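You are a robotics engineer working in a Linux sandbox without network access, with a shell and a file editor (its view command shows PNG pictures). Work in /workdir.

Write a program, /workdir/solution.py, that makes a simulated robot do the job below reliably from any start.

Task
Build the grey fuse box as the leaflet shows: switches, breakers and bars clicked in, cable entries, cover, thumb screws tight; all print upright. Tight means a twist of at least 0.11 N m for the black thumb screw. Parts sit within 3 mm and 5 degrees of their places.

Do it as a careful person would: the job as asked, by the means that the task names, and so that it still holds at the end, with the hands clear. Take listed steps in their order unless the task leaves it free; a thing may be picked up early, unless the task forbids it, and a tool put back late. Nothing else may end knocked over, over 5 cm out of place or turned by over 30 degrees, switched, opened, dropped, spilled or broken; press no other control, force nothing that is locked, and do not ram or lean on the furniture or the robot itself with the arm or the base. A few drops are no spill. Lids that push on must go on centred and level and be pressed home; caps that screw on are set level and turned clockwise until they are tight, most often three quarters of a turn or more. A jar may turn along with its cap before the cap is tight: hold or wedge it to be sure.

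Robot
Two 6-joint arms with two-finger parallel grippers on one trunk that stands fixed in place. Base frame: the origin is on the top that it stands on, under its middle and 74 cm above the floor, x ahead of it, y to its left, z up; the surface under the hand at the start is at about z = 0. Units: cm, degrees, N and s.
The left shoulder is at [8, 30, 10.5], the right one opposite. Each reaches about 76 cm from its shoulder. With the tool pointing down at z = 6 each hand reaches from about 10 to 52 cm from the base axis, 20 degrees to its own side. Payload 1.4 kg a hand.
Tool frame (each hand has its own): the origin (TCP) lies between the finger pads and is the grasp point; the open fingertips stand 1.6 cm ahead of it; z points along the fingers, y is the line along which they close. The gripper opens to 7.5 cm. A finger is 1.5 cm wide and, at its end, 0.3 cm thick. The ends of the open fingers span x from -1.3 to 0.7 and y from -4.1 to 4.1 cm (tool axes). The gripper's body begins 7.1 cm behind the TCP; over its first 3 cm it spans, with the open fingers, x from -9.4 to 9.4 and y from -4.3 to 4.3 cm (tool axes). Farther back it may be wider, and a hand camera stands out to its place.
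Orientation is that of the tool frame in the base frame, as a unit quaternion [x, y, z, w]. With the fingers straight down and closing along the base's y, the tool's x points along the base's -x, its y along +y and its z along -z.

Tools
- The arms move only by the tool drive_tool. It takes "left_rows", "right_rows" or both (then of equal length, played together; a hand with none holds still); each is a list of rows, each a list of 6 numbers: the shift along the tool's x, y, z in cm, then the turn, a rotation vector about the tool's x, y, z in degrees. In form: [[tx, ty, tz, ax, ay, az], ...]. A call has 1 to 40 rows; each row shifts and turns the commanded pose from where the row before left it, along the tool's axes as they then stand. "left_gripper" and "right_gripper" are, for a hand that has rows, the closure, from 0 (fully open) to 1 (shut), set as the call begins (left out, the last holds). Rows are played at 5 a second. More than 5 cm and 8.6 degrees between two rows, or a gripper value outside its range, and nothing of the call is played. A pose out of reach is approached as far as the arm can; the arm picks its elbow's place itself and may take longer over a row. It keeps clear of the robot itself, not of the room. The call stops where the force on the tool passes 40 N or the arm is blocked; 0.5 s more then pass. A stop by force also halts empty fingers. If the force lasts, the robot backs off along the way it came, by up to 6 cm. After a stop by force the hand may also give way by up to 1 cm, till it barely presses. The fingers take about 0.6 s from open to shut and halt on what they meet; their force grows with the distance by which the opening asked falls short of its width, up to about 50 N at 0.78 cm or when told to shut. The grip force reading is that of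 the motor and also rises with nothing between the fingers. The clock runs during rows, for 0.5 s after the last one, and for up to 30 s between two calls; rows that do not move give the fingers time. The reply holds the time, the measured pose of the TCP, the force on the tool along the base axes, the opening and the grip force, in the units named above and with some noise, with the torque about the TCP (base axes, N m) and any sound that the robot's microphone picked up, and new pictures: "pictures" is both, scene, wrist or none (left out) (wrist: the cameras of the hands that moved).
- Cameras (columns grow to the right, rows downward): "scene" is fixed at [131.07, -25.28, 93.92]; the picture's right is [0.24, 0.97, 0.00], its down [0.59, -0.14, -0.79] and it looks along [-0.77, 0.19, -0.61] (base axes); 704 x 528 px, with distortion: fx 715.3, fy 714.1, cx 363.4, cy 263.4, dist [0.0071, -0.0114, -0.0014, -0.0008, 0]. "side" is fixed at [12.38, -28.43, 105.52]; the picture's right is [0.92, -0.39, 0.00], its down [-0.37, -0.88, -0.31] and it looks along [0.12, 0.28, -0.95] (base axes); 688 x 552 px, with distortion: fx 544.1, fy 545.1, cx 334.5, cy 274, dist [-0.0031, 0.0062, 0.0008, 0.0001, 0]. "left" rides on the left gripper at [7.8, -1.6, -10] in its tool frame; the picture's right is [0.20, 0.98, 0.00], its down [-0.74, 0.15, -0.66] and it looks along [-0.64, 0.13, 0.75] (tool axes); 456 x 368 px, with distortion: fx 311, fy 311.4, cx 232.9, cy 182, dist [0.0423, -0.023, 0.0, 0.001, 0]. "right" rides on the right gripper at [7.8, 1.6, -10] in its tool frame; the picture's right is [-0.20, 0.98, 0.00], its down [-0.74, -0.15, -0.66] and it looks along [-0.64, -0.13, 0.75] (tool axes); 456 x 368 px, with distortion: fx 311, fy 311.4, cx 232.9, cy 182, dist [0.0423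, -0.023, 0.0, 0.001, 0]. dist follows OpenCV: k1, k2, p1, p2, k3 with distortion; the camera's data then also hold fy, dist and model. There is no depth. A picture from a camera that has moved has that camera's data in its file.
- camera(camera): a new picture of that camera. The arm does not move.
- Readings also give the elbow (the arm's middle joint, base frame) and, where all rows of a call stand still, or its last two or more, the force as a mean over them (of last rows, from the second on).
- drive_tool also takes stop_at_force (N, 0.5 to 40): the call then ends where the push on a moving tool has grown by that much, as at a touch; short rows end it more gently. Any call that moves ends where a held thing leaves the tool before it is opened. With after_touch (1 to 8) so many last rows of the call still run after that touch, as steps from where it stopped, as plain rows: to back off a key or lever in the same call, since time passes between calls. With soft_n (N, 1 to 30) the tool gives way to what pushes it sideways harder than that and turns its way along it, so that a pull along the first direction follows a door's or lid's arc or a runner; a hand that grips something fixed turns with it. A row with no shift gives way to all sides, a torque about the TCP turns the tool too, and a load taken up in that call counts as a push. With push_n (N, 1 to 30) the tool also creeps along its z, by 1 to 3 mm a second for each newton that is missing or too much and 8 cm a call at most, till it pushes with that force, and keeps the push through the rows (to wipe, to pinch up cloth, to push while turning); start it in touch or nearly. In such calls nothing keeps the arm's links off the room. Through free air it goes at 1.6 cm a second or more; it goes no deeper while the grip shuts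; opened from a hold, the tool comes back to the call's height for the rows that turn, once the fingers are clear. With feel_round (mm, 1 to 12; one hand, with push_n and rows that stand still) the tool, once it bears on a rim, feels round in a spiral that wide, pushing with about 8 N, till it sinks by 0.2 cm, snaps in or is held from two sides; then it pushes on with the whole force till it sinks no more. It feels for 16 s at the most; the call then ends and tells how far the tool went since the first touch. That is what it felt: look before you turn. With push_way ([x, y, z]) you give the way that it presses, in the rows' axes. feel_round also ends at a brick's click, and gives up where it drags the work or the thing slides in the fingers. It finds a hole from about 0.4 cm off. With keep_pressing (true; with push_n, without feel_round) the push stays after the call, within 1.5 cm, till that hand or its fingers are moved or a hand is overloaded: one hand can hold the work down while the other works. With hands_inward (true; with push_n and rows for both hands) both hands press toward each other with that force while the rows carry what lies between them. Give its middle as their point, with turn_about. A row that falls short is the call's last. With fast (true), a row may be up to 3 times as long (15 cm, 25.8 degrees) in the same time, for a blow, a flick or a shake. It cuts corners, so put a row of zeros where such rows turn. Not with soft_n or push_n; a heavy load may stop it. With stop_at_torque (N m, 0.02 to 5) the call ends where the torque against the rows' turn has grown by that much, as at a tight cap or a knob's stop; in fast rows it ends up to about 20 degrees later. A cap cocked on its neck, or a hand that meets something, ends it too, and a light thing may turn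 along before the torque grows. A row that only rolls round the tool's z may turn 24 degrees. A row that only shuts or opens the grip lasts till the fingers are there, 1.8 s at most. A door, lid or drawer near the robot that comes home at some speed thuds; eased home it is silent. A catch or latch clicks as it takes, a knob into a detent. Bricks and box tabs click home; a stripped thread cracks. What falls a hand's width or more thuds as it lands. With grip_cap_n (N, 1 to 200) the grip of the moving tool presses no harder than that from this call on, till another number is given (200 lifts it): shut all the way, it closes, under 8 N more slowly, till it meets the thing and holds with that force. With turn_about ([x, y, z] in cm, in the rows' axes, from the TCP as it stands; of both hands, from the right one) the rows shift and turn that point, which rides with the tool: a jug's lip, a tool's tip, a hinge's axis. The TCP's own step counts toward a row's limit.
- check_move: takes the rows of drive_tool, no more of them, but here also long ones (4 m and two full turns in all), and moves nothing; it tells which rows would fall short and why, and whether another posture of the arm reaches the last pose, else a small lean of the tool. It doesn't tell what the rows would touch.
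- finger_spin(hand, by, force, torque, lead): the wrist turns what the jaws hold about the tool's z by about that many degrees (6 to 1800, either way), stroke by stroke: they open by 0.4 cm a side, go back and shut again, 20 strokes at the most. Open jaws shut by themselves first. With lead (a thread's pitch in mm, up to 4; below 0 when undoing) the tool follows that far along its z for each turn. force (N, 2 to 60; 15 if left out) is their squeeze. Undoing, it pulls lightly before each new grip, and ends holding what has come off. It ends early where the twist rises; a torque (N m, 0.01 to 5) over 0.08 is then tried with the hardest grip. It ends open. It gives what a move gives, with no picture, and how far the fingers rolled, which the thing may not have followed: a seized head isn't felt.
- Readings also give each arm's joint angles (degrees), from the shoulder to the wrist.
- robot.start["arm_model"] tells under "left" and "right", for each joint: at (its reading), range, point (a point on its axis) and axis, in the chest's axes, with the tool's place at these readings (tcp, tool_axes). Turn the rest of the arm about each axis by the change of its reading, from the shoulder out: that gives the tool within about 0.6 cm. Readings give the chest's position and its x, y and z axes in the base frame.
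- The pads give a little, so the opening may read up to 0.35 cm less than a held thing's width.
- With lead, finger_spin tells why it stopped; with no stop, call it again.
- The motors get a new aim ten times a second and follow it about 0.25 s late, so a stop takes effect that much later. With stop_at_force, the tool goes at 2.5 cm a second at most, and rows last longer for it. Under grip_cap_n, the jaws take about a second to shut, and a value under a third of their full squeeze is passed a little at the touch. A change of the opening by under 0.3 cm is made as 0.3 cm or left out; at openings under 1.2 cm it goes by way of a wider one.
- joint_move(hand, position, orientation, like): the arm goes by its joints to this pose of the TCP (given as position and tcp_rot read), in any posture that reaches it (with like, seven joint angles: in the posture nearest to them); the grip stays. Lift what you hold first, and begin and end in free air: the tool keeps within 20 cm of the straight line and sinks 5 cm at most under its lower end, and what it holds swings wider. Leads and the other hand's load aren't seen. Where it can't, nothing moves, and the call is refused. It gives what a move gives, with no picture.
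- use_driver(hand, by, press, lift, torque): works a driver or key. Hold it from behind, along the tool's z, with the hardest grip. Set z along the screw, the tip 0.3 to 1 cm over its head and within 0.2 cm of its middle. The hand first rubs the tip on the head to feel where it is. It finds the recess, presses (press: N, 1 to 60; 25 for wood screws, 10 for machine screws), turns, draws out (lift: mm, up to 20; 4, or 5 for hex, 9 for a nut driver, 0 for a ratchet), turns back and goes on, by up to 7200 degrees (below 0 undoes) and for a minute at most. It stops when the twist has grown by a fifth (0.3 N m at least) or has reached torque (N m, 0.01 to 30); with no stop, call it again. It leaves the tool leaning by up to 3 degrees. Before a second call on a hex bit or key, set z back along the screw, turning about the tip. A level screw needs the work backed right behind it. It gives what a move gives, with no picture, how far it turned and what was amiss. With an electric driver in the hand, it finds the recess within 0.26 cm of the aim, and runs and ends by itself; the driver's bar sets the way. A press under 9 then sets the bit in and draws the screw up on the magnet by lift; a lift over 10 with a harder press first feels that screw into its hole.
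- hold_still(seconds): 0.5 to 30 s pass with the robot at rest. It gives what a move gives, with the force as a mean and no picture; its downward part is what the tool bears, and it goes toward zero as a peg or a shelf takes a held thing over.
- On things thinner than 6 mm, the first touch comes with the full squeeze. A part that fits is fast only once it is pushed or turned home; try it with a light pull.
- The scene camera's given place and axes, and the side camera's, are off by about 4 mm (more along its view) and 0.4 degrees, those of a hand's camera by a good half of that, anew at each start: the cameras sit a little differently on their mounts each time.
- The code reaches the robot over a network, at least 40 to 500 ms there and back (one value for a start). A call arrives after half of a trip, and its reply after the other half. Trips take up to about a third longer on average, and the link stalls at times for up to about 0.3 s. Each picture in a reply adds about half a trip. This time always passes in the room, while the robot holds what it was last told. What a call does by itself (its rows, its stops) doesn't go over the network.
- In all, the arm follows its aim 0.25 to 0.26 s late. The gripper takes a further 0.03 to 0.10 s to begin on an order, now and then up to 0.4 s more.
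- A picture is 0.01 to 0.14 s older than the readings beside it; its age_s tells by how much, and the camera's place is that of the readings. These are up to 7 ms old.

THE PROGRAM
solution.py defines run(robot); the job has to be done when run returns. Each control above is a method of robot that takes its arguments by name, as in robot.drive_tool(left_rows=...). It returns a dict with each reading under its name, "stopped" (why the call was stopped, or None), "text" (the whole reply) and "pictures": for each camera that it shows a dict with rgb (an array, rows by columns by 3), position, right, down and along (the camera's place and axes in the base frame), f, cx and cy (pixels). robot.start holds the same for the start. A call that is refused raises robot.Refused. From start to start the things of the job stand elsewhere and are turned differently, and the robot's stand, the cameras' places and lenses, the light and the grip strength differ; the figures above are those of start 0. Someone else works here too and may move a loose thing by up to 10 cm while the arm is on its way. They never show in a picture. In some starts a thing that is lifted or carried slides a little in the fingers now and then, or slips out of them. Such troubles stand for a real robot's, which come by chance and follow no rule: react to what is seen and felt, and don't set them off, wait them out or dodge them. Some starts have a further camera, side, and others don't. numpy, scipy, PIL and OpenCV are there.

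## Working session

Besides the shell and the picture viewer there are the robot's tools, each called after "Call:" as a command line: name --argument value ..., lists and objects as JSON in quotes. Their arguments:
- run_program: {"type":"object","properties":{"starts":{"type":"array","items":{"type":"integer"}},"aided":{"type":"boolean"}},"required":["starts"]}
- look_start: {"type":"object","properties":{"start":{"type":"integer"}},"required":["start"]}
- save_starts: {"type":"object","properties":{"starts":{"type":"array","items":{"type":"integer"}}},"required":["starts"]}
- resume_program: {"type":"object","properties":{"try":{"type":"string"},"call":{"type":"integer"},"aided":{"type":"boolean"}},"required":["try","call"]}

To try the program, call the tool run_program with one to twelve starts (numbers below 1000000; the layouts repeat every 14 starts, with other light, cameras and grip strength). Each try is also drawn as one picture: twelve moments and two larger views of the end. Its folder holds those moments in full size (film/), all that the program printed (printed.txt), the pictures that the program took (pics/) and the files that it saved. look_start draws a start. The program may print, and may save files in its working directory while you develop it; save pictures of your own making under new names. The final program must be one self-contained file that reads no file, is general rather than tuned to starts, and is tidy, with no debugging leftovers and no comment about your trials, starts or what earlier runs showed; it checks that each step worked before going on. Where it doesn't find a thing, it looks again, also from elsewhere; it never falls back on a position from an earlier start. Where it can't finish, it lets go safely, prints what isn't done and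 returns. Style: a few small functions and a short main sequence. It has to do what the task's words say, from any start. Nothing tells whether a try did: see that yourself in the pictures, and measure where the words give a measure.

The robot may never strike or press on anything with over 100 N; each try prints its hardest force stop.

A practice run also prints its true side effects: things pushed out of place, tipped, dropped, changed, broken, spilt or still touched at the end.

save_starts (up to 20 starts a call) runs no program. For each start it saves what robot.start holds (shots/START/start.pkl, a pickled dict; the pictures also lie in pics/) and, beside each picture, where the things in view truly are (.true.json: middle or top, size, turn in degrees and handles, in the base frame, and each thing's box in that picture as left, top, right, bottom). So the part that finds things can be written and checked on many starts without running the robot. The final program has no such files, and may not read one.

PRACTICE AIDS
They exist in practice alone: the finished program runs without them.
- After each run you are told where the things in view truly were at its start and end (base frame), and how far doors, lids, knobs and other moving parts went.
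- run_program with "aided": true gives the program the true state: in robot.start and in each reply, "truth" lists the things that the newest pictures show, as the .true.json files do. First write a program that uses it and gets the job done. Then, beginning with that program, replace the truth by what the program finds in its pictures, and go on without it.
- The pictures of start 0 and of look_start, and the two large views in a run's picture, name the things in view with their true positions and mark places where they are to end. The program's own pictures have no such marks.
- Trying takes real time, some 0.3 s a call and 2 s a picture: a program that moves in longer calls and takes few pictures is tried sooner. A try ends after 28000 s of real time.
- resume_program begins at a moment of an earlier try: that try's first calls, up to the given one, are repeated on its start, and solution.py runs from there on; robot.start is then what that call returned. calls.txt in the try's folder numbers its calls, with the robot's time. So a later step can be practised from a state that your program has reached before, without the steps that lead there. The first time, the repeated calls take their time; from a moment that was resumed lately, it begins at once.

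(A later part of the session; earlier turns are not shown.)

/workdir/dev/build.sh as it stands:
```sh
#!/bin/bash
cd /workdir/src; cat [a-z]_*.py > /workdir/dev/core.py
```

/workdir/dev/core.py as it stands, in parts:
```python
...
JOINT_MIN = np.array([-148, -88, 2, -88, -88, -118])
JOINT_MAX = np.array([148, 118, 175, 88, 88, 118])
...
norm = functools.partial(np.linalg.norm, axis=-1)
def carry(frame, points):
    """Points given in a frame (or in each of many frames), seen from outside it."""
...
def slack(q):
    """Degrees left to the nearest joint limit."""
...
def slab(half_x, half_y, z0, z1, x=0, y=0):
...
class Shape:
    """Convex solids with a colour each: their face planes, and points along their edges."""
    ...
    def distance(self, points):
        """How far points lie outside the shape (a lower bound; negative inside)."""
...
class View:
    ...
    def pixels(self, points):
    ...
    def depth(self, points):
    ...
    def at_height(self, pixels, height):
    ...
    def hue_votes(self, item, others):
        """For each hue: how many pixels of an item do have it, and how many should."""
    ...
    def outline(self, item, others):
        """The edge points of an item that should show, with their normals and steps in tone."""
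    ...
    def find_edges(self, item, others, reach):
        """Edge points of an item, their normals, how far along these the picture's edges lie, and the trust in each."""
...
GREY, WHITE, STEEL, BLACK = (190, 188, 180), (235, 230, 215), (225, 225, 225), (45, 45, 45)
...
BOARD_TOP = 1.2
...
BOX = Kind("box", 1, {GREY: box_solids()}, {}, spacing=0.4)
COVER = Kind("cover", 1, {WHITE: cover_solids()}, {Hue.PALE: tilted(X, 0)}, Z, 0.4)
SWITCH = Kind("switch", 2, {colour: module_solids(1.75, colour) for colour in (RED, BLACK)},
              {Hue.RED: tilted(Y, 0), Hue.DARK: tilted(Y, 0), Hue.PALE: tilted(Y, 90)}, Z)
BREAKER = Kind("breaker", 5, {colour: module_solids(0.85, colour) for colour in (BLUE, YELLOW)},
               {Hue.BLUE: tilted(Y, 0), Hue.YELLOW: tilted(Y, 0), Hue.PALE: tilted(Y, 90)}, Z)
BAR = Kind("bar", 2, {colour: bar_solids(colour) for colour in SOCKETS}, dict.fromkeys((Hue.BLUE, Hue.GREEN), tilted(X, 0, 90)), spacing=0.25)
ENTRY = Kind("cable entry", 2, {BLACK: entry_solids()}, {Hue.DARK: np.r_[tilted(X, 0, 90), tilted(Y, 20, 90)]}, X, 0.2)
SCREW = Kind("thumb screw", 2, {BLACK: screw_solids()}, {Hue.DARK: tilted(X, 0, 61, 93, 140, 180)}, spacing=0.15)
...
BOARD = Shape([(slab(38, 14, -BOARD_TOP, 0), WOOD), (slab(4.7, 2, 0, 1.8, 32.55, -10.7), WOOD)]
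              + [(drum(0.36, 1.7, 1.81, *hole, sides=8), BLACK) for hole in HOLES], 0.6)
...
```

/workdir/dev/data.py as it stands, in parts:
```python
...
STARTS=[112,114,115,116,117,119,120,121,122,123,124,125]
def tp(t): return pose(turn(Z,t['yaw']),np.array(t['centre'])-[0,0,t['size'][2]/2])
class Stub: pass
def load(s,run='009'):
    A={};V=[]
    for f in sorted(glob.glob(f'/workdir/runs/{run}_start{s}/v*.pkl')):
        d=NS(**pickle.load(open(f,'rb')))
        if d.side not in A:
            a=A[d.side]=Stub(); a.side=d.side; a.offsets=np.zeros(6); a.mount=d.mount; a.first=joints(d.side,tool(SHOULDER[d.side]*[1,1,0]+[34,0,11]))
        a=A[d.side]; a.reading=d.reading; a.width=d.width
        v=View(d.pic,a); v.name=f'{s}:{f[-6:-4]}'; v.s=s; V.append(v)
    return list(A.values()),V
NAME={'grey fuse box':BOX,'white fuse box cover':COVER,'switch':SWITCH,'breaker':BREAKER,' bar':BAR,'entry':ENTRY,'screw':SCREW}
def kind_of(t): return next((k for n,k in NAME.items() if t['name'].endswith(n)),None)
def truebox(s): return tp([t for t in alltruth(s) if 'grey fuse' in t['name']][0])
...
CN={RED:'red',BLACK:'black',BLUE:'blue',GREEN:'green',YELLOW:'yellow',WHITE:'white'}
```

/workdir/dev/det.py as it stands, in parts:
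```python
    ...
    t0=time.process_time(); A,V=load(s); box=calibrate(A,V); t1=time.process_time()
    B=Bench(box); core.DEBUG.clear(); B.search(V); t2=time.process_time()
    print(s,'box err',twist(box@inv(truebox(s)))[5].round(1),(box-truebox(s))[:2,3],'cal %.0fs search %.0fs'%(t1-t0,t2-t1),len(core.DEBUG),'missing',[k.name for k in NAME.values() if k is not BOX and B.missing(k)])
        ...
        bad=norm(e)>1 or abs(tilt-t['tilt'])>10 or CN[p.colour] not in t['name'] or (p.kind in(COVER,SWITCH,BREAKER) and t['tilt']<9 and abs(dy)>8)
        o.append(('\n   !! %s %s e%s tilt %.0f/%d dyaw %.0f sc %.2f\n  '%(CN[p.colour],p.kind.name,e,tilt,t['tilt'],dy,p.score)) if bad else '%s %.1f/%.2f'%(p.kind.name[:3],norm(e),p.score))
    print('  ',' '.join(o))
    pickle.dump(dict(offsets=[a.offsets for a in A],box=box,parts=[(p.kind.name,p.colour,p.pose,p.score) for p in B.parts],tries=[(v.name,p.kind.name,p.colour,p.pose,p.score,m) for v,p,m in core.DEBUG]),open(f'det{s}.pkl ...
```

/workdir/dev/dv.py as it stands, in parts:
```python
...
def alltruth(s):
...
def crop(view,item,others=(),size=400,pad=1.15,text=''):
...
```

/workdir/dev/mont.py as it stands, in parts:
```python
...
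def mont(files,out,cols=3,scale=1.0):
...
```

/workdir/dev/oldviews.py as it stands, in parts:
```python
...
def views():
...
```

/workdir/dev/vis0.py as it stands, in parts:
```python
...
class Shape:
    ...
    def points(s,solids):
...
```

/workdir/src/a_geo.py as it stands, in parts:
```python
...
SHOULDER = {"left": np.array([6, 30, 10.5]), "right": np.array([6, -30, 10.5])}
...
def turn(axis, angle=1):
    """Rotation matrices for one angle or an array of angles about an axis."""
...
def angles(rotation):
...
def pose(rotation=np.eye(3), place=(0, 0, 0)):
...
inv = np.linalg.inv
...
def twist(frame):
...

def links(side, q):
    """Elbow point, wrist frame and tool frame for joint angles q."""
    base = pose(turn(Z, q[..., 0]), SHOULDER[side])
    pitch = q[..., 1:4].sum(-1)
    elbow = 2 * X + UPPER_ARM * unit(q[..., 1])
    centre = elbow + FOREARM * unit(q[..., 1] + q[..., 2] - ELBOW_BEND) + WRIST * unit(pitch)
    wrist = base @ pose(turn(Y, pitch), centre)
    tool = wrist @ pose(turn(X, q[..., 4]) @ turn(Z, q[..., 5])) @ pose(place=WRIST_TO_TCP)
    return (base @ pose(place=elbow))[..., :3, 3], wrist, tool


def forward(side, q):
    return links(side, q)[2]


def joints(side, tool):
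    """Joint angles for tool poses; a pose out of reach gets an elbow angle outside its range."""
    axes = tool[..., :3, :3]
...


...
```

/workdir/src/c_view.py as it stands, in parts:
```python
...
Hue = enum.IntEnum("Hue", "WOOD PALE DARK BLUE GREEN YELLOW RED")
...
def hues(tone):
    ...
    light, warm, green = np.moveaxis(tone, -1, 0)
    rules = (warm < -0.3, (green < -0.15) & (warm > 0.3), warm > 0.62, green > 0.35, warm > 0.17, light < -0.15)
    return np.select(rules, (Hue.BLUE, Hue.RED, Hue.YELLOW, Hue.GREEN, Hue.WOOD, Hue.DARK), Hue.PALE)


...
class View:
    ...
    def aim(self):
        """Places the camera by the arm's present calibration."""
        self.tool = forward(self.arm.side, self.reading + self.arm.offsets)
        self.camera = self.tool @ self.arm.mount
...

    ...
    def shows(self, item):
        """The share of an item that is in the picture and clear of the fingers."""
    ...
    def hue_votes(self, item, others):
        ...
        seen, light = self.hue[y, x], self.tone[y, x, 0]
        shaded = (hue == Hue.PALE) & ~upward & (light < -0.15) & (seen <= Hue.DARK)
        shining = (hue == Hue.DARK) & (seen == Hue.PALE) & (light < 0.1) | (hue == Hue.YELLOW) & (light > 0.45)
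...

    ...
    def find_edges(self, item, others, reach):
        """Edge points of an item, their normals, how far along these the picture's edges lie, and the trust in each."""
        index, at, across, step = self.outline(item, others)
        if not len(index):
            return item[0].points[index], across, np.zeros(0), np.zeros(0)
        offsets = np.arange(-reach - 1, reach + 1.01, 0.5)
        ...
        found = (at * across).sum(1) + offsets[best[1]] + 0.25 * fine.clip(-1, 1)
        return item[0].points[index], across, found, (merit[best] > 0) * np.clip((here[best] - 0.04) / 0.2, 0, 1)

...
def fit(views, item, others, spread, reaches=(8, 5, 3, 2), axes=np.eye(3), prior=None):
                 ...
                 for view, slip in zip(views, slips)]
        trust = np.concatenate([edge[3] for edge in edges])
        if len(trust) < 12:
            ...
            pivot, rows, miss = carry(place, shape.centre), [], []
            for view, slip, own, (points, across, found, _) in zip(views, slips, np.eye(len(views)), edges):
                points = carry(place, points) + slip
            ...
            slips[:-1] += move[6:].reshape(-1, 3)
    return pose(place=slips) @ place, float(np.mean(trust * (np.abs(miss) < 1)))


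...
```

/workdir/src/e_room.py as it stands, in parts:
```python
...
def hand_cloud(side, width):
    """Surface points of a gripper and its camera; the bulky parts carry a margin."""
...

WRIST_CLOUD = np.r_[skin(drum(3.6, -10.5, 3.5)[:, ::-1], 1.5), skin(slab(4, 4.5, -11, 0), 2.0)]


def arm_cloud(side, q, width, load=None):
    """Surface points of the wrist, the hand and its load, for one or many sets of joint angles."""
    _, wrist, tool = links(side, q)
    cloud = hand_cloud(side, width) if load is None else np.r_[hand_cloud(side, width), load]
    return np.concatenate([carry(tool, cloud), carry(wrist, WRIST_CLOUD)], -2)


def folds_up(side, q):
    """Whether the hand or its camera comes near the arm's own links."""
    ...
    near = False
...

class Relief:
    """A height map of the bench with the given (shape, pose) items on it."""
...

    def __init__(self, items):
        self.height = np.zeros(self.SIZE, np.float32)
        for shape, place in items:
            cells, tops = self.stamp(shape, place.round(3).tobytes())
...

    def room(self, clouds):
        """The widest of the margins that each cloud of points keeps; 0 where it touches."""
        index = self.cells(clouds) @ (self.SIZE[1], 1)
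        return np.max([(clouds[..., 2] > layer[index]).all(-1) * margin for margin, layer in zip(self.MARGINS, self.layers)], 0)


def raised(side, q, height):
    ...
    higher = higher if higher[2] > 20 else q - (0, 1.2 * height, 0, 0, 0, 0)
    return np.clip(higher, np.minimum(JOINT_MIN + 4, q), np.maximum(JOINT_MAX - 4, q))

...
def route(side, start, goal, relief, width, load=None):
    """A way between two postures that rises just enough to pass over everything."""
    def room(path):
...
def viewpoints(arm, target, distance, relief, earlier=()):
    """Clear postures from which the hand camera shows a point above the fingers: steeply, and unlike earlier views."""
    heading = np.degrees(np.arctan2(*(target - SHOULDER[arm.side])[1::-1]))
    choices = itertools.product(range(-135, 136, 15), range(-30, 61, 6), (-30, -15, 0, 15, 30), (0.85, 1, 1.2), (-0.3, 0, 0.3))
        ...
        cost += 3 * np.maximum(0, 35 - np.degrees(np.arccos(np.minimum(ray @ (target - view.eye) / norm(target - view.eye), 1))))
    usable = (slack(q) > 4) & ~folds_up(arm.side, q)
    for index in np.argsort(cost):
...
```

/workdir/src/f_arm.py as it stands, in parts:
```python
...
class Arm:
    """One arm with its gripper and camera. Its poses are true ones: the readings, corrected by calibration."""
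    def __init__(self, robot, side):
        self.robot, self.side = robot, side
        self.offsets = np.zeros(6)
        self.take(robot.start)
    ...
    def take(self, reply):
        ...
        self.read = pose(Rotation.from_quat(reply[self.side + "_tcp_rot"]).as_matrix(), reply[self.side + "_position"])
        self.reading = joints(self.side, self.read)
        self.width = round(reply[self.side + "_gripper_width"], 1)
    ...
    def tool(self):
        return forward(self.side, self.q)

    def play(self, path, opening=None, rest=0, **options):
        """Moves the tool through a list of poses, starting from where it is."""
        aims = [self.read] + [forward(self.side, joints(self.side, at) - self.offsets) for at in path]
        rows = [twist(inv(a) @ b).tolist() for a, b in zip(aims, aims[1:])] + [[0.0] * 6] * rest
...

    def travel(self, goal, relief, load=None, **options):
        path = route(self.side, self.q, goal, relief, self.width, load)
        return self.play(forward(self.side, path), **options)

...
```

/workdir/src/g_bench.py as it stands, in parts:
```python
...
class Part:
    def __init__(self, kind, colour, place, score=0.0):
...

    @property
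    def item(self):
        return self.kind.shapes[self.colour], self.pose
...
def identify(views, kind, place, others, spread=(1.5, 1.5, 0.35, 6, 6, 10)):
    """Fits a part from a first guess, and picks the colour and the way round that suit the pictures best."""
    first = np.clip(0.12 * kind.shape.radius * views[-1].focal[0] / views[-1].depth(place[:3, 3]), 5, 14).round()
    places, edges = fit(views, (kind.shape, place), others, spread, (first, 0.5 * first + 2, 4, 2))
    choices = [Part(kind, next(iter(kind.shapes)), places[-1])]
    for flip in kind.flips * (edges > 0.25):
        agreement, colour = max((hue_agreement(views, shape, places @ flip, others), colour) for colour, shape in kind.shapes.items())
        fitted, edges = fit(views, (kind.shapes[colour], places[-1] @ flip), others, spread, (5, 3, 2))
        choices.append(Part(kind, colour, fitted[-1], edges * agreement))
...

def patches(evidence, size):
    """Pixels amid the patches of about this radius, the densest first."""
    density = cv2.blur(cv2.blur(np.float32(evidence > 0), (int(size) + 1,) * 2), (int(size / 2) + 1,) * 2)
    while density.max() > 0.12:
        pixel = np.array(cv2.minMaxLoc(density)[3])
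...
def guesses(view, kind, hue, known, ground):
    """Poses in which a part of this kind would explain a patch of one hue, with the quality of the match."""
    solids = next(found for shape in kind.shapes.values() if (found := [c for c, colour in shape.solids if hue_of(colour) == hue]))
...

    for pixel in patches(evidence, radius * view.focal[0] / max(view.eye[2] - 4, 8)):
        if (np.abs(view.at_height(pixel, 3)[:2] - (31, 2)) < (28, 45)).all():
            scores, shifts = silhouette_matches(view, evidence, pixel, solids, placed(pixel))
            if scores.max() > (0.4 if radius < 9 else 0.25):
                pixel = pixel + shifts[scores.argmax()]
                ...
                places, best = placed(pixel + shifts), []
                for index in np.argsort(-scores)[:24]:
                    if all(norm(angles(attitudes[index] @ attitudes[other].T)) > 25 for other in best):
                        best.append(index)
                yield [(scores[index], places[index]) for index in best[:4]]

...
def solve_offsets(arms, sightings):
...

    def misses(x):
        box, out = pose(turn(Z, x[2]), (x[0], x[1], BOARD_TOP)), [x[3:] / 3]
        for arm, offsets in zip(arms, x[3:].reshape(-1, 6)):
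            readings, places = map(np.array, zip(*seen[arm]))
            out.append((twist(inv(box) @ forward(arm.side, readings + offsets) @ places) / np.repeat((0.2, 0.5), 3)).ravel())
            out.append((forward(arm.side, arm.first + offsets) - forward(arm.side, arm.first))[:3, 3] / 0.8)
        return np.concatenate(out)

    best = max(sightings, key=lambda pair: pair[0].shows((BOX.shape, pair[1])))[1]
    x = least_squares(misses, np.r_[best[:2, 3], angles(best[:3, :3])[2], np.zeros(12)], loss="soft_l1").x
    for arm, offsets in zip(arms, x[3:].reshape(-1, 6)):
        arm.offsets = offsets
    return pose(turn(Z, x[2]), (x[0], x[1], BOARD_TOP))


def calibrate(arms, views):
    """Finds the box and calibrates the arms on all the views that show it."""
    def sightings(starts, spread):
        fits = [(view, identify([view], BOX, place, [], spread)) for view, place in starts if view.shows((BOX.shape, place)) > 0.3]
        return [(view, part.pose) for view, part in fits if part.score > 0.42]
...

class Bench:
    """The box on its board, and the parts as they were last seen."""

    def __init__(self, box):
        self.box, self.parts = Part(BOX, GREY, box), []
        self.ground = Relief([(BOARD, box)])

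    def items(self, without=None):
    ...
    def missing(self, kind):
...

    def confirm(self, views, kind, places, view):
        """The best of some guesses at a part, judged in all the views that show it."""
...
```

```bash
cd /workdir/src; python - <<'E'
import re
s=open('a_geo.py').read()
s=s.replace("def links(side, q)","def links(shoulder, q)").replace("def forward(side, q):\n    return links(side, q)","def forward(shoulder, q):\n    return links(shoulder, q)").replace("def joints(side, tool)","def joints(shoulder, tool)").replace("SHOULDER[side]","shoulder")
open('a_geo.py','w').write(s)
s=open('e_room.py').read()
for f in ("arm_cloud","folds_up","raised","sweep","route"):
    s=s.replace(f+"(arm.side,",f+"(arm,").replace(f+"(side,",f+"(arm,")
for f in ("links","joints","forward"):
    s=s.replace(f+"(arm.side,",f+"(arm.shoulder,").replace(f+"(side,",f+"(arm.shoulder,")
s=s.replace("SHOULDER[side]","arm.shoulder").replace("SHOULDER[arm.side]","arm.shoulder")
s=s.replace("cloud = hand_cloud(side, width) if load is None else np.r_[hand_cloud(side, width), load]","cloud = np.r_[hand_cloud(arm.side, width), load]").replace("def arm_cloud(arm, q, width, load=None)","def arm_cloud(arm, q, width, load=NO_LOAD)")
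s=s.replace("WRIST_CLOUD = ","NO_LOAD = np.zeros((0, 3))\nWRIST_CLOUD = ").replace("def route(arm, start, goal, relief, width, load=None)","def route(arm, start, goal, relief, width, load)")
open('e_room.py','w').write(s)
s=open('c_view.py').read()
s=s.replace("forward(self.arm.side, self.reading","forward(self.arm.shoulder, self.reading")
open('c_view.py','w').write(s)
s=open('f_arm.py').read()
s=s.replace("self.offsets = np.zeros(6)","self.offsets, self.shoulder = np.zeros(6), SHOULDER[side]").replace("self.reading = joints(self.side, self.read)","self.reading = joints(SHOULDER[self.side], self.read)")
s=s.replace("return forward(self.side, self.q)","return forward(self.shoulder, self.q)").replace("forward(self.side, joints(self.side, at) - self.offsets)","forward(SHOULDER[self.side], joints(self.shoulder, at) - self.offsets)")
s=s.replace("load=None","load=NO_LOAD").replace("route(self.side,","route(self,").replace("forward(self.side, path)","forward(self.shoulder, path)")
s=s.replace('''    @property
    def q(self):''','''    def adjust(self, errors):
        """Takes on six joint offsets, and the shift of the tool from its reading at the start."""
        self.offsets = errors[:6]
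        swing = forward(np.zeros(3), self.first + self.offsets) - forward(np.zeros(3), self.first)
        self.shoulder = SHOULDER[self.side] + errors[6:] - swing[:3, 3]

    @property
    def q(self):''')
open('f_arm.py','w').write(s)
s=open('g_bench.py').read()
a=s.index("    def misses(x):"); b=s.index("def calibrate")
s=s[:a]+'''    def misses(x):
        out = []
        for arm, errors in zip(arms, x[3:].reshape(-1, 9)):
            arm.adjust(errors)
            readings, places = map(np.array, zip(*seen[arm]))
            error = twist(inv(box(x)) @ forward(arm.shoulder, readings + arm.offsets) @ places)
            out += [(error / np.repeat((0.12, 0.25), 3)).ravel(), errors / np.repeat((0.6, 3, 0.25), 3)]
        return np.concatenate(out)

    def box(x):
        return pose(turn(Z, x[2]), (x[0], x[1], BOARD_TOP))

    best = max(sightings, key=lambda pair: pair[0].shows((BOX.shape, pair[1])))[1]
    x = least_squares(misses, np.r_[best[:2, 3], angles(best[:3, :3])[2], np.zeros(18)], loss="soft_l1").x
    misses(x)
    return box(x)


'''+s[b:]
open('g_bench.py','w').write(s)
s=open('../dev/data.py').read()
s=s.replace("class Stub: pass","class Stub: adjust=Arm.adjust").replace("a.first=joints(d.side,","a.shoulder=SHOULDER[d.side]; a.first=joints(a.shoulder,")
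open('../dev/data.py','w').write(s)
s=open('../dev/det.py').read()
s=s.replace("offsets=[a.offsets for a in A]","offsets=[(a.offsets,a.shoulder) for a in A]")
open('../dev/det.py','w').write(s)
E
bash ../dev/build.sh; cd ../dev; ./py det.py 112 114 115 120 121 122 > a.txt 2>&1 & cd /workdir/dev; ./py det.py 116 117 119 123 124 125 > b.txt 2>&1; wait; cat a.txt b.txt | grep -v '^ *$'
```

```text
112 box err 0.8 [0.32 0.04] cal 3s search 30s 171 missing ['bar', 'thumb screw']
   cov 1.0/0.62 bre 0.4/0.62 bre 0.4/0.67 bre 0.3/0.71 bre 0.4/0.61 bre 0.3/0.67 swi 0.4/0.75 cab 0.2/0.75 swi 0.3/0.59 bar 0.3/0.53 thu 0.1/0.42 
   !! black cable entry e[-0.69 -0.37  0.51] tilt 12/0 dyaw -180 sc 0.34
114 box err -0.2 [0.21 0.06] cal 2s search 45s 286 missing ['bar']
   bre 0.2/0.74 bre 0.3/0.67 bre 0.2/0.69 bre 0.2/0.74 swi 0.2/0.77 cab 0.3/0.62 cab 0.3/0.61 cov 0.2/0.59 bre 0.3/0.56 swi 0.2/0.50 thu 0.3/0.48 thu 0.3/0.44 bar 0.5/0.40
115 box err 0.6 [0.3  0.03] cal 3s search 42s 248 missing []
   cov 0.2/0.69 bre 0.1/0.69 bre 0.2/0.68 bar 0.0/0.68 bre 0.3/0.66 swi 0.2/0.63 cab 0.1/0.81 bar 0.1/0.56 bre 0.1/0.52 swi 0.2/0.52 cab 0.9/0.51 bre 0.3/0.46 thu 0.1/0.42 thu 0.7/0.38
120 box err 0.1 [ 0.17 -0.03] cal 3s search 59s 352 missing []
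   cov 0.4/0.78 bre 0.1/0.60 bre 0.1/0.65 bre 0.1/0.66 swi 0.1/0.79 cab 0.3/0.50 bre 0.2/0.50 cab 0.2/0.50 swi 0.2/0.48 bre 0.3/0.47 thu 0.4/0.44 thu 0.2/0.42 bar 0.2/0.38 bar 0.5/0.35
121 box err 0.3 [0.03 0.01] cal 3s search 41s 266 missing []
   cov 0.4/0.71 bre 0.3/0.65 bre 0.2/0.71 swi 0.1/0.72 bre 0.4/0.59 bar 0.3/0.57 bre 0.2/0.57 cab 0.5/0.52 bre 0.3/0.47 bar 0.1/0.44 cab 0.5/0.43 thu 0.2/0.36 thu 0.2/0.34 
   !! red switch e[ 1.05  2.09 -0.76] tilt 105/105 dyaw -4 sc 0.33
122 box err 0.1 [ 0.11 -0.06] cal 3s search 34s 178 missing ['bar']
   cov 0.3/0.70 bre 0.2/0.61 bre 0.2/0.67 bre 0.2/0.68 bre 0.3/0.62 bre 0.2/0.63 swi 0.3/0.75 cab 0.4/0.79 cab 0.2/0.77 swi 0.3/0.56 thu 0.3/0.44 thu 0.2/0.42
116 box err -0.1 [0.28 0.12] cal 2s search 38s 212 missing ['bar', 'thumb screw']
   cov 0.2/0.70 bre 0.5/0.72 bre 0.4/0.64 bre 0.2/0.66 swi 0.2/0.67 cab 0.3/0.71 bre 0.3/0.59 bre 0.6/0.56 cab 0.5/0.48 thu 0.7/0.39 swi 0.2/0.38
117 box err 0.0 [0.24 0.05] cal 3s search 40s 209 missing []
   cov 0.3/0.80 bre 0.4/0.72 bre 0.4/0.64 bre 0.2/0.69 bre 0.3/0.66 swi 0.3/0.66 bar 0.3/0.60 bre 0.5/0.59 cab 0.3/0.54 bar 0.3/0.52 swi 0.4/0.52 cab 0.3/0.44 thu 0.4/0.42 thu 0.3/0.35
119 box err 0.1 [ 0.17 -0.03] cal 3s search 42s 256 missing ['switch', 'cable entry', 'thumb screw']
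   cov 0.2/0.71 bre 0.4/0.65 bre 0.4/0.63 bar 0.2/0.64 bre 0.2/0.62 bar 0.2/0.83 swi 0.3/0.80 cab 0.3/0.67 bre 0.3/0.59 thu 0.2/0.45 bre 0.3/0.41
123 box err 0.0 [0.19 0.02] cal 3s search 32s 136 missing ['bar']
   cov 0.2/0.79 bre 0.5/0.67 bre 0.4/0.70 bre 0.2/0.72 bre 0.3/0.62 bre 0.4/0.63 bar 0.4/0.72 swi 0.2/0.74 cab 0.1/0.76 cab 0.3/0.82 swi 0.5/0.56 thu 0.4/0.44 thu 0.1/0.41
124 box err 0.1 [0.16 0.02] cal 3s search 34s 247 missing []
   cov 0.4/0.61 bre 0.3/0.77 bre 0.5/0.71 bre 0.1/0.75 bar 0.1/0.75 swi 0.1/0.66 cab 0.1/0.80 cab 0.3/0.73 bre 0.4/0.59 bre 0.2/0.52 thu 0.2/0.45 bar 0.1/0.44 thu 0.1/0.37 swi 0.8/0.31
125 box err 0.6 [0.3  0.06] cal 2s search 24s 155 missing ['bar']
   cov 0.5/0.78 bre 0.2/0.70 bre 0.1/0.67 bre 0.1/0.74 swi 0.4/0.76 swi 0.2/0.73 cab 0.3/0.73 cab 0.3/0.76 bre 0.1/0.59 bre 0.1/0.56 bar 0.5/0.53 thu 0.6/0.43 thu 0.5/0.41
```

```bash
cd /workdir/dev; cat > detview.py <<'E'
from data import *
import sys
K={k.name:k for k in NAME.values()}
pal=np.array([(0,0,0),(90,130,170),(200,200,200),(40,40,40),(255,60,0),(0,200,0),(0,230,255),(0,0,255)],np.uint8)
def loadcal(s):
    A,V=load(s); D=pickle.load(open(f'/workdir/dev/det{s}.pkl','rb'))
    for a,(o,sh) in zip(A,D['offsets']): a.offsets,a.shoulder=o,sh
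    for v in V: v.aim()
    return A,V,D
if __name__=='__main__':
  ims=[]
  for s in map(int,sys.argv[1:]):
    A,V,D=loadcal(s); M=D['box']@inv(truebox(s))
    for t in alltruth(s):
        k=kind_of(t)
        if k in (None,BOX,COVER): continue
        c=carry(M,np.array(t['centre']))
        if any(n==k.name and norm(carry(T,k.shape.centre)-c)<1 and CN[col] in t['name'] for n,col,T,sc in D['parts']): continue
        it=(k.shape,pose(place=c-k.shape.centre)); W=sorted(V,key=lambda v:-v.shows(it)+v.depth(c)/200)[:2]
        for v in W:
            tr=[x for x in D['tries'] if x[0]==v.name and x[1]==k.name and norm(carry(x[3],k.shape.centre)-c)<2.5]
            b=max(tr,key=lambda x:x[4]) if tr else None
            item=(k.shapes[b[2]],b[3]) if b else (Shape([(slab(.01,.01,0,.01),GREY)]),pose(place=c)); 
            if not b: item[0].radius=k.shape.radius
            ims.append(crop(v,item,[v.hand],165,1.5,'%s %s'%(v.name,'%.2f m%.2f'%b[4:] if b else '-')))
            rgb=v.rgb; v.rgb=pal[v.hue][...,::-1]; ims.append(crop(v,item,[v.hand],165,1.5,t['name'][:14])); v.rgb=rgb
  mont(ims,'/workdir/v/m.png',8,1)
E
./py detview.py 112 114 116 119 121 122 123 125
```

```text
(no output)
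```

View /workdir/v/m.png

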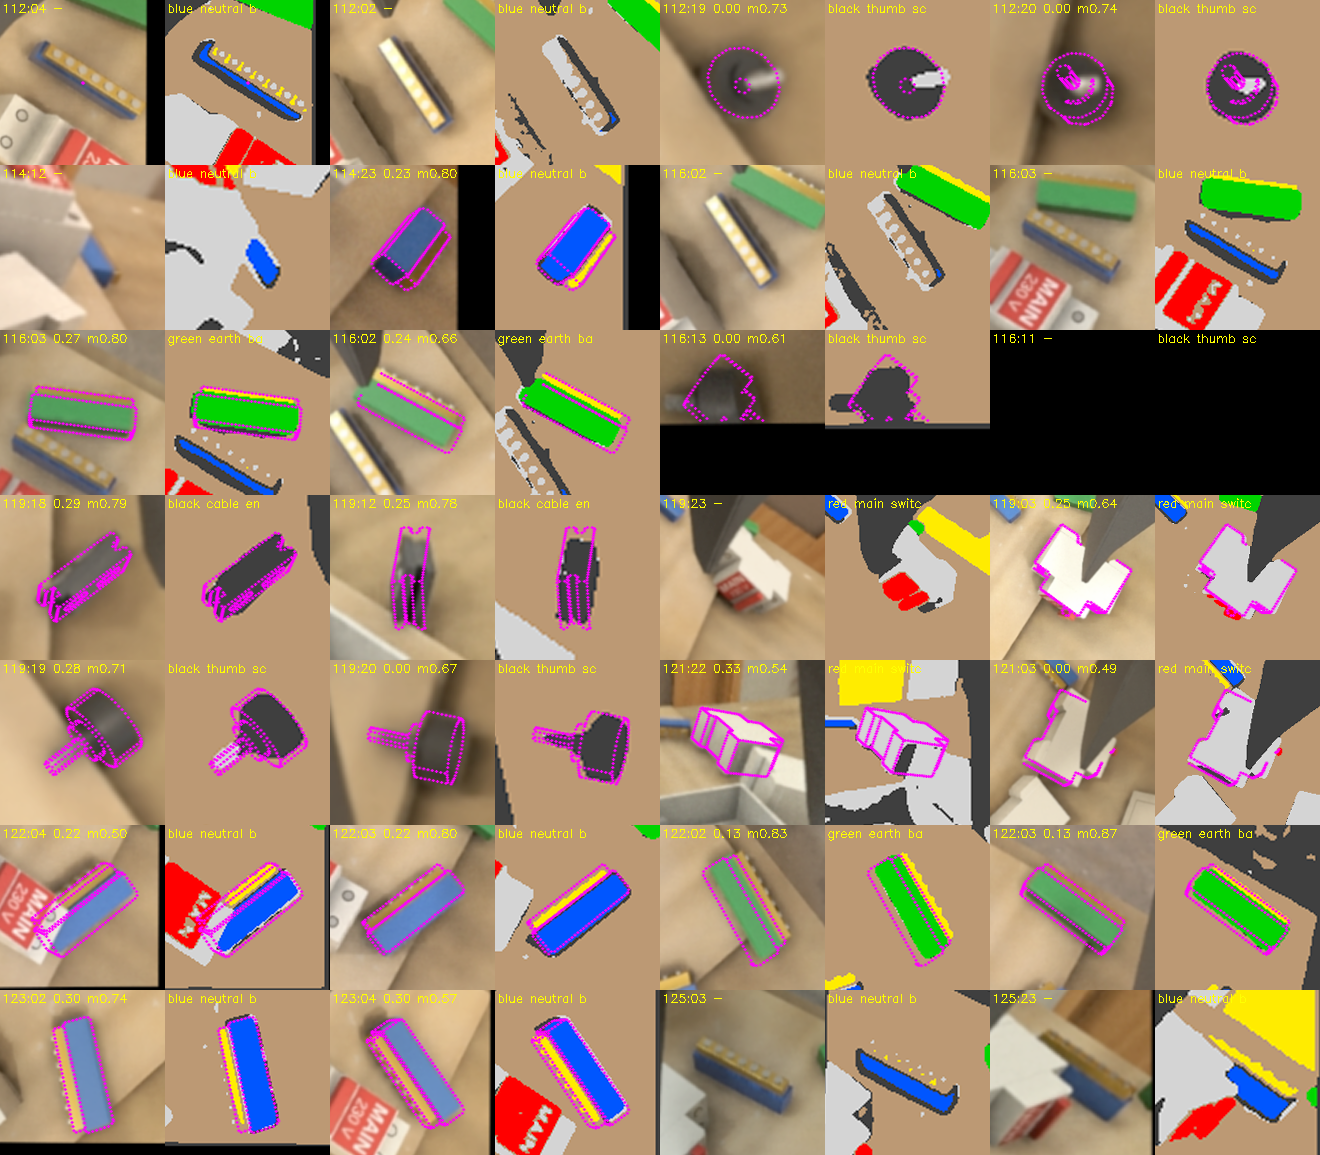

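```bash
cd /workdir/dev; ./py - <<'E'
from detview import *
for s,names,k in ((122,('122:03','122:02'),BAR),(123,('123:02',),BAR),(119,('119:19','119:20'),SCREW),(119,('119:18',),ENTRY)):
    A,V,D=loadcal(s)
    for x in D['tries']:
        if x[0] in names and x[1]==k.name and x[5]>.65:
            v=[v for v in V if v.name==x[0]][0]; it=(k.shapes[x[2]],x[3])
            (T,),e=fit([v],it,[],(1.5,1.5,.35,6,6,10),(5,3,2)); g,t=v.hue_votes((it[0],T),[])
            print(x[0],CN[x[2]],'sc %.2f m %.2f'%x[4:],'c',carry(T,k.shape.centre),'tilt %.0f'%np.degrees(np.arccos(T[2,2])),'edges %.2f'%e,'hues',(g/(t+1e-9))[t>0],t[t>0])
            i,at,ac,st=v.outline((it[0],T),[v.hand]); _,_,f,tr=v.find_edges((it[0],T),[v.hand],2); miss=f-(at*ac).sum(1)
            big=np.abs(st).max(1)>.45
            print('    big',big.sum(),'trust %.2f in %.2f'%(tr[big].mean(),(abs(miss[big])<1).mean()),' small',(~big).sum(),'trust %.2f in %.2f'%(tr[~big].mean(),(abs(miss[~big])<1).mean()))
E
```

```text
122:03 blue sc 0.22 m 0.80 c [48.91 26.88  2.3 ] tilt 90 edges 0.89 hues [0.93 0.52] [383. 147.]
    big 141 trust 0.97 in 0.87  small 10 trust 1.00 in 1.00
122:02 green sc 0.13 m 0.84 c [47.92 35.95  2.47] tilt 92 edges 0.05 hues [0.67 0.14] [419. 146.]
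    big 77 trust 0.15 in 0.16  small 28 trust 0.00 in 0.07
122:02 green sc 0.13 m 0.83 c [47.92 35.95  2.47] tilt 92 edges 0.05 hues [0.67 0.15] [420. 144.]
    big 77 trust 0.14 in 0.16  small 28 trust 0.00 in 0.07
122:03 green sc 0.13 m 0.87 c [48.17 36.16  2.33] tilt 91 edges 0.97 hues [0.94 0.7 ] [453.  99.]
    big 110 trust 1.00 in 0.96  small 36 trust 1.00 in 0.97
123:02 blue sc 0.30 m 0.76 c [46.7  29.62  1.67] tilt 93 edges 1.00 hues [0.93 0.52] [561. 206.]
    big 74 trust 1.00 in 1.00  small 28 trust 1.00 in 1.00
123:02 blue sc 0.30 m 0.79 c [46.7  29.62  1.67] tilt 93 edges 1.00 hues [0.93 0.52] [561. 206.]
    big 74 trust 1.00 in 1.00  small 28 trust 1.00 in 1.00
123:02 blue sc 0.30 m 0.74 c [46.7  29.62  1.67] tilt 93 edges 1.00 hues [0.93 0.52] [561. 206.]
    big 74 trust 1.00 in 1.00  small 28 trust 1.00 in 1.00
119:19 black sc 0.28 m 0.71 c [ 22.03 -20.03   1.35] tilt 104 edges 0.46 hues [0.65 0.82] [ 93. 547.]
    big 94 trust 0.70 in 0.73  small 107 trust 0.41 in 0.59
119:19 black sc 0.00 m 0.65 c [ 19.89 -12.7    1.28] tilt 93 edges 0.32 hues [0.92] [1037.]
    big 21 trust 0.37 in 0.48  small 30 trust 0.33 in 0.57
119:19 black sc 0.45 m 0.68 c [ 25.16 -24.94   2.28] tilt 94 edges 0.55 hues [0.86 0.84] [117. 586.]
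    big 95 trust 0.83 in 0.76  small 106 trust 0.57 in 0.58
119:19 black sc 0.28 m 0.69 c [ 22.03 -20.03   1.34] tilt 104 edges 0.45 hues [0.63 0.82] [ 94. 547.]
    big 94 trust 0.70 in 0.74  small 107 trust 0.42 in 0.62
119:20 black sc 0.00 m 0.67 c [ 22.07 -20.02   1.3 ] tilt 99 edges 0.42 hues [0.22 0.85] [ 94. 544.]
    big 95 trust 0.60 in 0.65  small 57 trust 0.26 in 0.47
119:18 black sc 0.29 m 0.79 c [ 20.54 -12.41   1.31] tilt 7 edges 0.31 hues [0.96 0.91] [ 25. 515.]
    big 165 trust 0.56 in 0.52  small 76 trust 0.13 in 0.45
```

```bash
cd /workdir/src; python - <<'E'
s=open('c_view.py').read()
s=s.replace("rules = (warm < -0.3,","rules = (warm < -0.2,")
s=s.replace('''        """Edge points of an item, their normals, how far along these the picture's edges lie, and the trust in each."""''','''        """Edge points of an item, their normals, where along these the picture's edges lie, the trust in each, and how clear it should be."""''')
s=s.replace("return item[0].points[index], across, np.zeros(0), np.zeros(0)","return item[0].points[index], across, *np.zeros((3, 0))")
s=s.replace('''        return item[0].points[index], across, found, (merit[best] > 0) * np.clip((here[best] - 0.04) / 0.2, 0, 1)''','''        trust = (merit[best] > 0) * np.clip((here[best] - 0.04) / 0.2, 0, 1)
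        return item[0].points[index], across, found, trust, np.clip(np.abs(step).max(1) / 0.6, 0.5, 1) ** 2''')
s=s.replace("trust = np.concatenate([edge[3] for edge in edges])","trust, clear = np.concatenate([edge[3:] for edge in edges], 1)").replace("(points, across, found, _) in","(points, across, found, *_) in")
s=s.replace("float(np.mean(trust * (np.abs(miss) < 1)))","float(np.average(trust * (np.abs(miss) < 1.2), weights=clear))")
s=s.replace("shaded = (hue == Hue.PALE) & ~upward & (light < -0.15) & (seen <= Hue.DARK)","shaded = (hue != Hue.DARK) & ~upward & (light < -0.15) & (seen <= Hue.DARK)")
open('c_view.py','w').write(s)
s=open('g_bench.py').read()
s=s.replace("    first = np.clip(0.12 * kind.shape.radius * views[-1].focal[0] / views[-1].depth(place[:3, 3]), 5, 14).round()\n","    first = np.clip((0.1 * kind.shape.radius + 0.4 * len(views) - 0.2) * views[-1].focal[0] / views[-1].depth(place[:3, 3]), 5, 16).round()\n")
s=s.replace("(first, 0.5 * first + 2, 4, 2))","(first, 0.5 * first + 2, 4, 3, 2))").replace("(edges > 0.25)","(edges > 0.3)").replace("others, spread, (5, 3, 2))","others, spread, (6, 4, 2))")
s=s.replace("def patches(evidence, size):","def patches(evidence, size, least):").replace("density.max() > 0.12","density.max() > least")
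s=s.replace("    for pixel in patches(evidence, radius * view.focal[0] / max(view.eye[2] - 4, 8)):","    least_density, least_match = (0.04, -0.15) if hue > Hue.DARK else (0.12, 0.3)\n    for pixel in patches(evidence, radius * view.focal[0] / max(view.eye[2] - 4, 8), least_density):")
s=s.replace("if scores.max() > (0.4 if radius < 9 else 0.25):","if scores.max() > least_match:")
s=s.replace("yield [(scores[index], places[index]) for index in best[:4]]","yield scores.max(), places[best[:5]]").replace("np.argsort(-scores)[:24]","np.argsort(-scores)[:40]")
s=s.replace('''    """Poses in which a part of this kind would explain a patch of one hue, with the quality of the match."""''','''    """For each patch of one hue: how well a part of this kind would explain it, and the likeliest poses."""''')
a=s.index("    def confirm")
s=s[:a]+'''    def has_room(self, kind, place):
        """Whether a part of this kind is missing, and would not lie inside another here."""
        core = carry(place, (kind.shape.points[::5] + kind.shape.centre) / 2)
        return self.missing(kind) > 0 and all((shape.distance(carry(inv(at), core)) < 0).mean() < 0.1 for shape, at in self.items())

    def confirm(self, views, view, kind, places):
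        """The best of some guesses at a part, judged in the view they come from and in the best other one."""
        others = self.items()
        tries = sorted((identify([view], kind, place, others) for place in places), key=lambda part: -part.score)
        best, good = tries[0], [part.pose for part in tries if part.score > max(0.3, 0.7 * tries[0].score)]
        best.score *= 0.75 * min(1, view.shows(best.item) + 0.2)
        witness = max((other for other in views if other is not view), default=None, key=lambda other: other.shows(best.item) - norm(other.eye - best.centre) / 60)
        if witness and witness.shows(best.item) + view.shows(best.item) > 1.2:
            best = max([best] + [identify([witness, view], kind, place, others) for place in good], key=lambda part: part.score)
        return best

    def search(self, views):
        """Adds the missing parts that the views show: clear cases at once, doubtful ones at the end."""
        doubtful = []
        for hue, *kinds in SIGNS:
            leads = [(match, view, kind, places) for kind in kinds if self.missing(kind) for view in views
                     for match, places in guesses(view, kind, hue, self.items(), self.ground.under)]
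            for m, view, kind, places in sorted(leads, key=lambda lead: -lead[0])[:30]:
                if self.has_room(kind, places[0]):
                    part = self.confirm(views, view, kind, places)
                    DEBUG.append((view, part, m))
                    if part.score > 0.55 and self.has_room(kind, part.pose):
                        self.parts.append(part)
                    elif part.score > 0.3:
                        doubtful.append(part)
        for part in sorted(doubtful, key=lambda part: -part.score):
            if self.has_room(part.kind, part.pose):
                self.parts.append(part)

DEBUG = []
SIGNS = ((Hue.PALE, COVER), (Hue.RED, SWITCH), (Hue.YELLOW, BREAKER), (Hue.BLUE, BREAKER), (Hue.DARK, SWITCH), (Hue.PALE, SWITCH, BREAKER),
         (Hue.GREEN, BAR), (Hue.BLUE, BAR), (Hue.DARK, ENTRY, SCREW))
'''
open('g_bench.py','w').write(s)
E
bash ../dev/build.sh; cd ../dev; cat > detall.sh <<'E'
cd /workdir/dev; ./py det.py 112 114 115 120 121 122 > a.txt 2>&1 & cd /workdir/dev; ./py det.py 116 117 119 123 124 125 > b.txt 2>&1; wait; cat a.txt b.txt | grep -v '^ *$'
E
sed -i "s/'%s %.1f\/%.2f'%(p.kind.name\[:3\],norm(e),p.score))/'%s%.0f'%(p.kind.name[:2],p.score*100))/" det.py; bash detall.sh
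```

```text
112 box err 0.6 [ 0.22 -0.05] cal 3s search 31s 94 missing []
   co71 sw69 br71 br71 br81 br74 br77 sw84 ba62 ca89 
   !! black cable entry e[-0.57 -0.13  0.82] tilt 89/0 dyaw -97 sc 0.54
   th52 
   !! black thumb screw e[-1.95  0.52 -0.49] tilt 176/146 dyaw 77 sc 0.33
   !! blue bar e[-21.85 -16.54  -1.79] tilt 90/0 dyaw -180 sc 0.32
114 box err -0.2 [0.21 0.06] cal 3s search 31s 61 missing []
   co83 sw62 br64 br71 br80 br80 br71 sw88 ba63 ba66 ca81 ca65 th60 th51
115 box err 0.6 [0.3  0.03] cal 3s search 41s 115 missing ['thumb screw']
   sw58 br75 br74 br80 sw75 ba69 ba75 ca88 br54 ca52 br52 co49 th45
120 box err 0.0 [ 0.17 -0.03] cal 3s search 30s 70 missing []
   co81 sw57 br59 br63 br74 br74 br65 sw82 ba64 ba59 ca66 ca70 th49 
   !! black thumb screw e[-1.31 -1.4   0.01] tilt 92/93 dyaw 11 sc 0.48
121 box err 0.3 [0.03 0.01] cal 3s search 25s 68 missing ['cable entry']
   co55 br56 br64 br66 br75 br80 sw80 
   !! red switch e[ 1.02  2.12 -0.76] tilt 104/105 dyaw -4 sc 0.59
   ba71 ba70 ca61 th55 th49
122 box err 0.1 [ 0.11 -0.06] cal 3s search 23s 50 missing []
   co82 sw62 br68 br70 br74 br80 br78 sw89 ba67 ba75 ca87 th65 th57 ca83
116 box err -0.1 [0.28 0.12] cal 3s search 23s 50 missing ['bar', 'thumb screw']
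   co72 sw64 br65 br65 br76 br77 br68 sw78 ba62 ca66 ca75 th58
117 box err 0.0 [0.24 0.05] cal 3s search 26s 50 missing ['cable entry']
   co84 sw57 br66 br71 br78 br79 br71 sw75 ba65 ba73 th60 ca52 th45
119 box err 0.1 [ 0.17 -0.03] cal 4s search 34s 95 missing []
   co83 br61 br65 br83 br83 br77 sw89 ba76 ba77 ca65 ca57 th61 th40 sw39
123 box err 0.0 [0.19 0.02] cal 3s search 24s 46 missing []
   co84 sw63 br66 br70 br74 br83 br77 sw87 ba57 ba70 ca89 ca81 th55 th61
124 box err 0.1 [0.16 0.03] cal 3s search 26s 54 missing []
   co77 br66 br72 br86 br82 br75 sw78 sw71 ba65 
   !! green bar e[-0.55  2.54 -1.25] tilt 90/90 dyaw -175 sc 0.61
   ca66 ca78 th59 th47
125 box err 0.6 [0.3  0.06] cal 4s search 32s 97 missing []
   br59 br66 br75 br72 br84 sw78 sw83 ba59 ca88 ca78 th55 co52 th50 ba47
```

```bash
cd /workdir/src; python - <<'E'
s=open('g_bench.py').read()
s=s.replace("        if (np.abs(view.at_height(pixel, 3)[:2] - (31, 2)) < (28, 45)).all():","        spot = view.at_height(pixel, 3)\n        if (np.abs(spot[:2] - (31, 2)) < (28, 45)).all() and norm(spot - view.eye) < 42:")
open('g_bench.py','w').write(s)
E
bash ../dev/build.sh; cd ../dev; bash detall.sh | grep -E 'missing|!!'
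```

```text
112 box err 0.6 [ 0.22 -0.05] cal 3s search 32s 90 missing []
   !! black cable entry e[-0.57 -0.13  0.82] tilt 89/0 dyaw -97 sc 0.54
   !! black thumb screw e[-1.95  0.52 -0.49] tilt 176/146 dyaw 77 sc 0.33
   !! blue bar e[-21.85 -16.54  -1.79] tilt 90/0 dyaw -180 sc 0.32
114 box err -0.2 [0.21 0.06] cal 3s search 30s 64 missing []
115 box err 0.6 [0.3  0.03] cal 3s search 40s 112 missing ['thumb screw']
120 box err 0.0 [ 0.17 -0.03] cal 4s search 30s 71 missing []
   !! black thumb screw e[-1.31 -1.4   0.01] tilt 92/93 dyaw 11 sc 0.48
121 box err 0.3 [0.03 0.01] cal 3s search 24s 81 missing ['cable entry']
   !! red switch e[-0.32  0.39 -0.5 ] tilt 91/105 dyaw -79 sc 0.36
122 box err 0.1 [ 0.11 -0.06] cal 3s search 21s 53 missing []
116 box err -0.1 [0.28 0.12] cal 3s search 22s 46 missing ['bar', 'thumb screw']
117 box err 0.0 [0.24 0.05] cal 4s search 26s 51 missing ['cable entry']
119 box err 0.1 [ 0.17 -0.03] cal 4s search 32s 93 missing []
123 box err 0.0 [0.19 0.02] cal 4s search 24s 48 missing []
124 box err 0.1 [0.16 0.03] cal 3s search 27s 57 missing []
125 box err 0.6 [0.3  0.06] cal 3s search 29s 81 missing []
```

```bash
cd /workdir/src; python - <<'E'
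s=open('e_room.py').read()
s=s.replace('''    def __init__(self, items):
        self.height = np.zeros(self.SIZE, np.float32)
''','''    def __init__(self, items, height=0):
        self.height = np.zeros(self.SIZE, np.float32) + height
''')
s=s.replace("usable = (slack(q) > 4)","usable = (slack(q - arm.offsets) > 4)")
s=s.replace("np.clip(higher, np.minimum(JOINT_MIN + 4, q), np.maximum(JOINT_MAX - 4, q))","np.clip(higher, np.minimum(JOINT_MIN + arm.offsets + 4, q), np.maximum(JOINT_MAX + arm.offsets - 4, q))")
s=s.replace('''    def room(self, clouds):
        """The widest of the margins that each cloud of points keeps; 0 where it touches."""
        index = self.cells(clouds) @ (self.SIZE[1], 1)
''','''    def room(self, clouds):
        """The widest of the margins that each cloud of points keeps; 0 where it touches."""
        cells = self.cells(clouds)
        index = cells[..., 0] * self.SIZE[1] + cells[..., 1]
''')
open('e_room.py','w').write(s)
s=open('g_bench.py').read()
s=s.replace('''class Bench:''','''def far_wall(views, box):
    """Heights for what stands behind the board, such as the leaflet: it is wherever no bare wood was seen."""
    spots = np.dstack([np.moveaxis(np.indices(Relief.SIZE), 0, -1) * Relief.CELL + Relief.CORNER, np.zeros(Relief.SIZE)])
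    free = carry(inv(box), spots)[..., 1] < 14
    for view in views:
        wood = cv2.erode(np.uint8((view.hue == Hue.WOOD) & (view.fingers == 0)), np.ones((7, 7)))
        free |= cv2.remap(wood, np.float32(view.pixels(spots)), None, cv2.INTER_NEAREST) > 0
    wall = cv2.morphologyEx(np.uint8(~free), cv2.MORPH_OPEN, cv2.getStructuringElement(cv2.MORPH_ELLIPSE, (45, 45)))
    return np.minimum(4 * Relief.CELL * cv2.distanceTransform(wall, cv2.DIST_L2, 3), 27)


class Bench:''')
s=s.replace('''    def __init__(self, box):
        self.box, self.parts = Part(BOX, GREY, box), []
        self.ground = Relief([(BOARD, box)])
''','''    def __init__(self, box, views):
        self.box, self.parts = Part(BOX, GREY, box), []
        self.ground = Relief([(BOARD, box)])
        self.surroundings = np.maximum(self.ground.height, far_wall(views, box))

    def relief(self, without=None):
        return Relief(self.items(without), self.surroundings)
''')
open('g_bench.py','w').write(s)
s=open('../dev/det.py').read()
s=s.replace("Bench(box)","Bench(box,V)")
open('../dev/det.py','w').write(s)
E
bash ../dev/build.sh; cd ../dev; cat >> detview.py <<'E'
def loadbench(s):
    A,V,D=loadcal(s); B=Bench(D['box'],V); B.parts=[Part(K[n],c,T,sc) for n,c,T,sc in D['parts']]; return A,V,B
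def showrelief(r,k=1):
    im=cv2.applyColorMap(np.uint8(np.clip(r.height/12,0,1)**.6*255),cv2.COLORMAP_TURBO)[480:90:-1,610:100:-1].copy(); return im
E
./py - <<'E'
from detview import *
ims=[]
for s in STARTS:
    A,V,B=loadbench(s); t=time.time(); r=B.relief(); im=showrelief(r); cv2.putText(im,'%d L%d %.1fs'%(s,s%14,time.time()-t),(5,380),0,.7,(255,255,255),2); ims.append(im)
mont(ims,'/workdir/v/m.png',4,.66)
E
```

```text
(no output)
```

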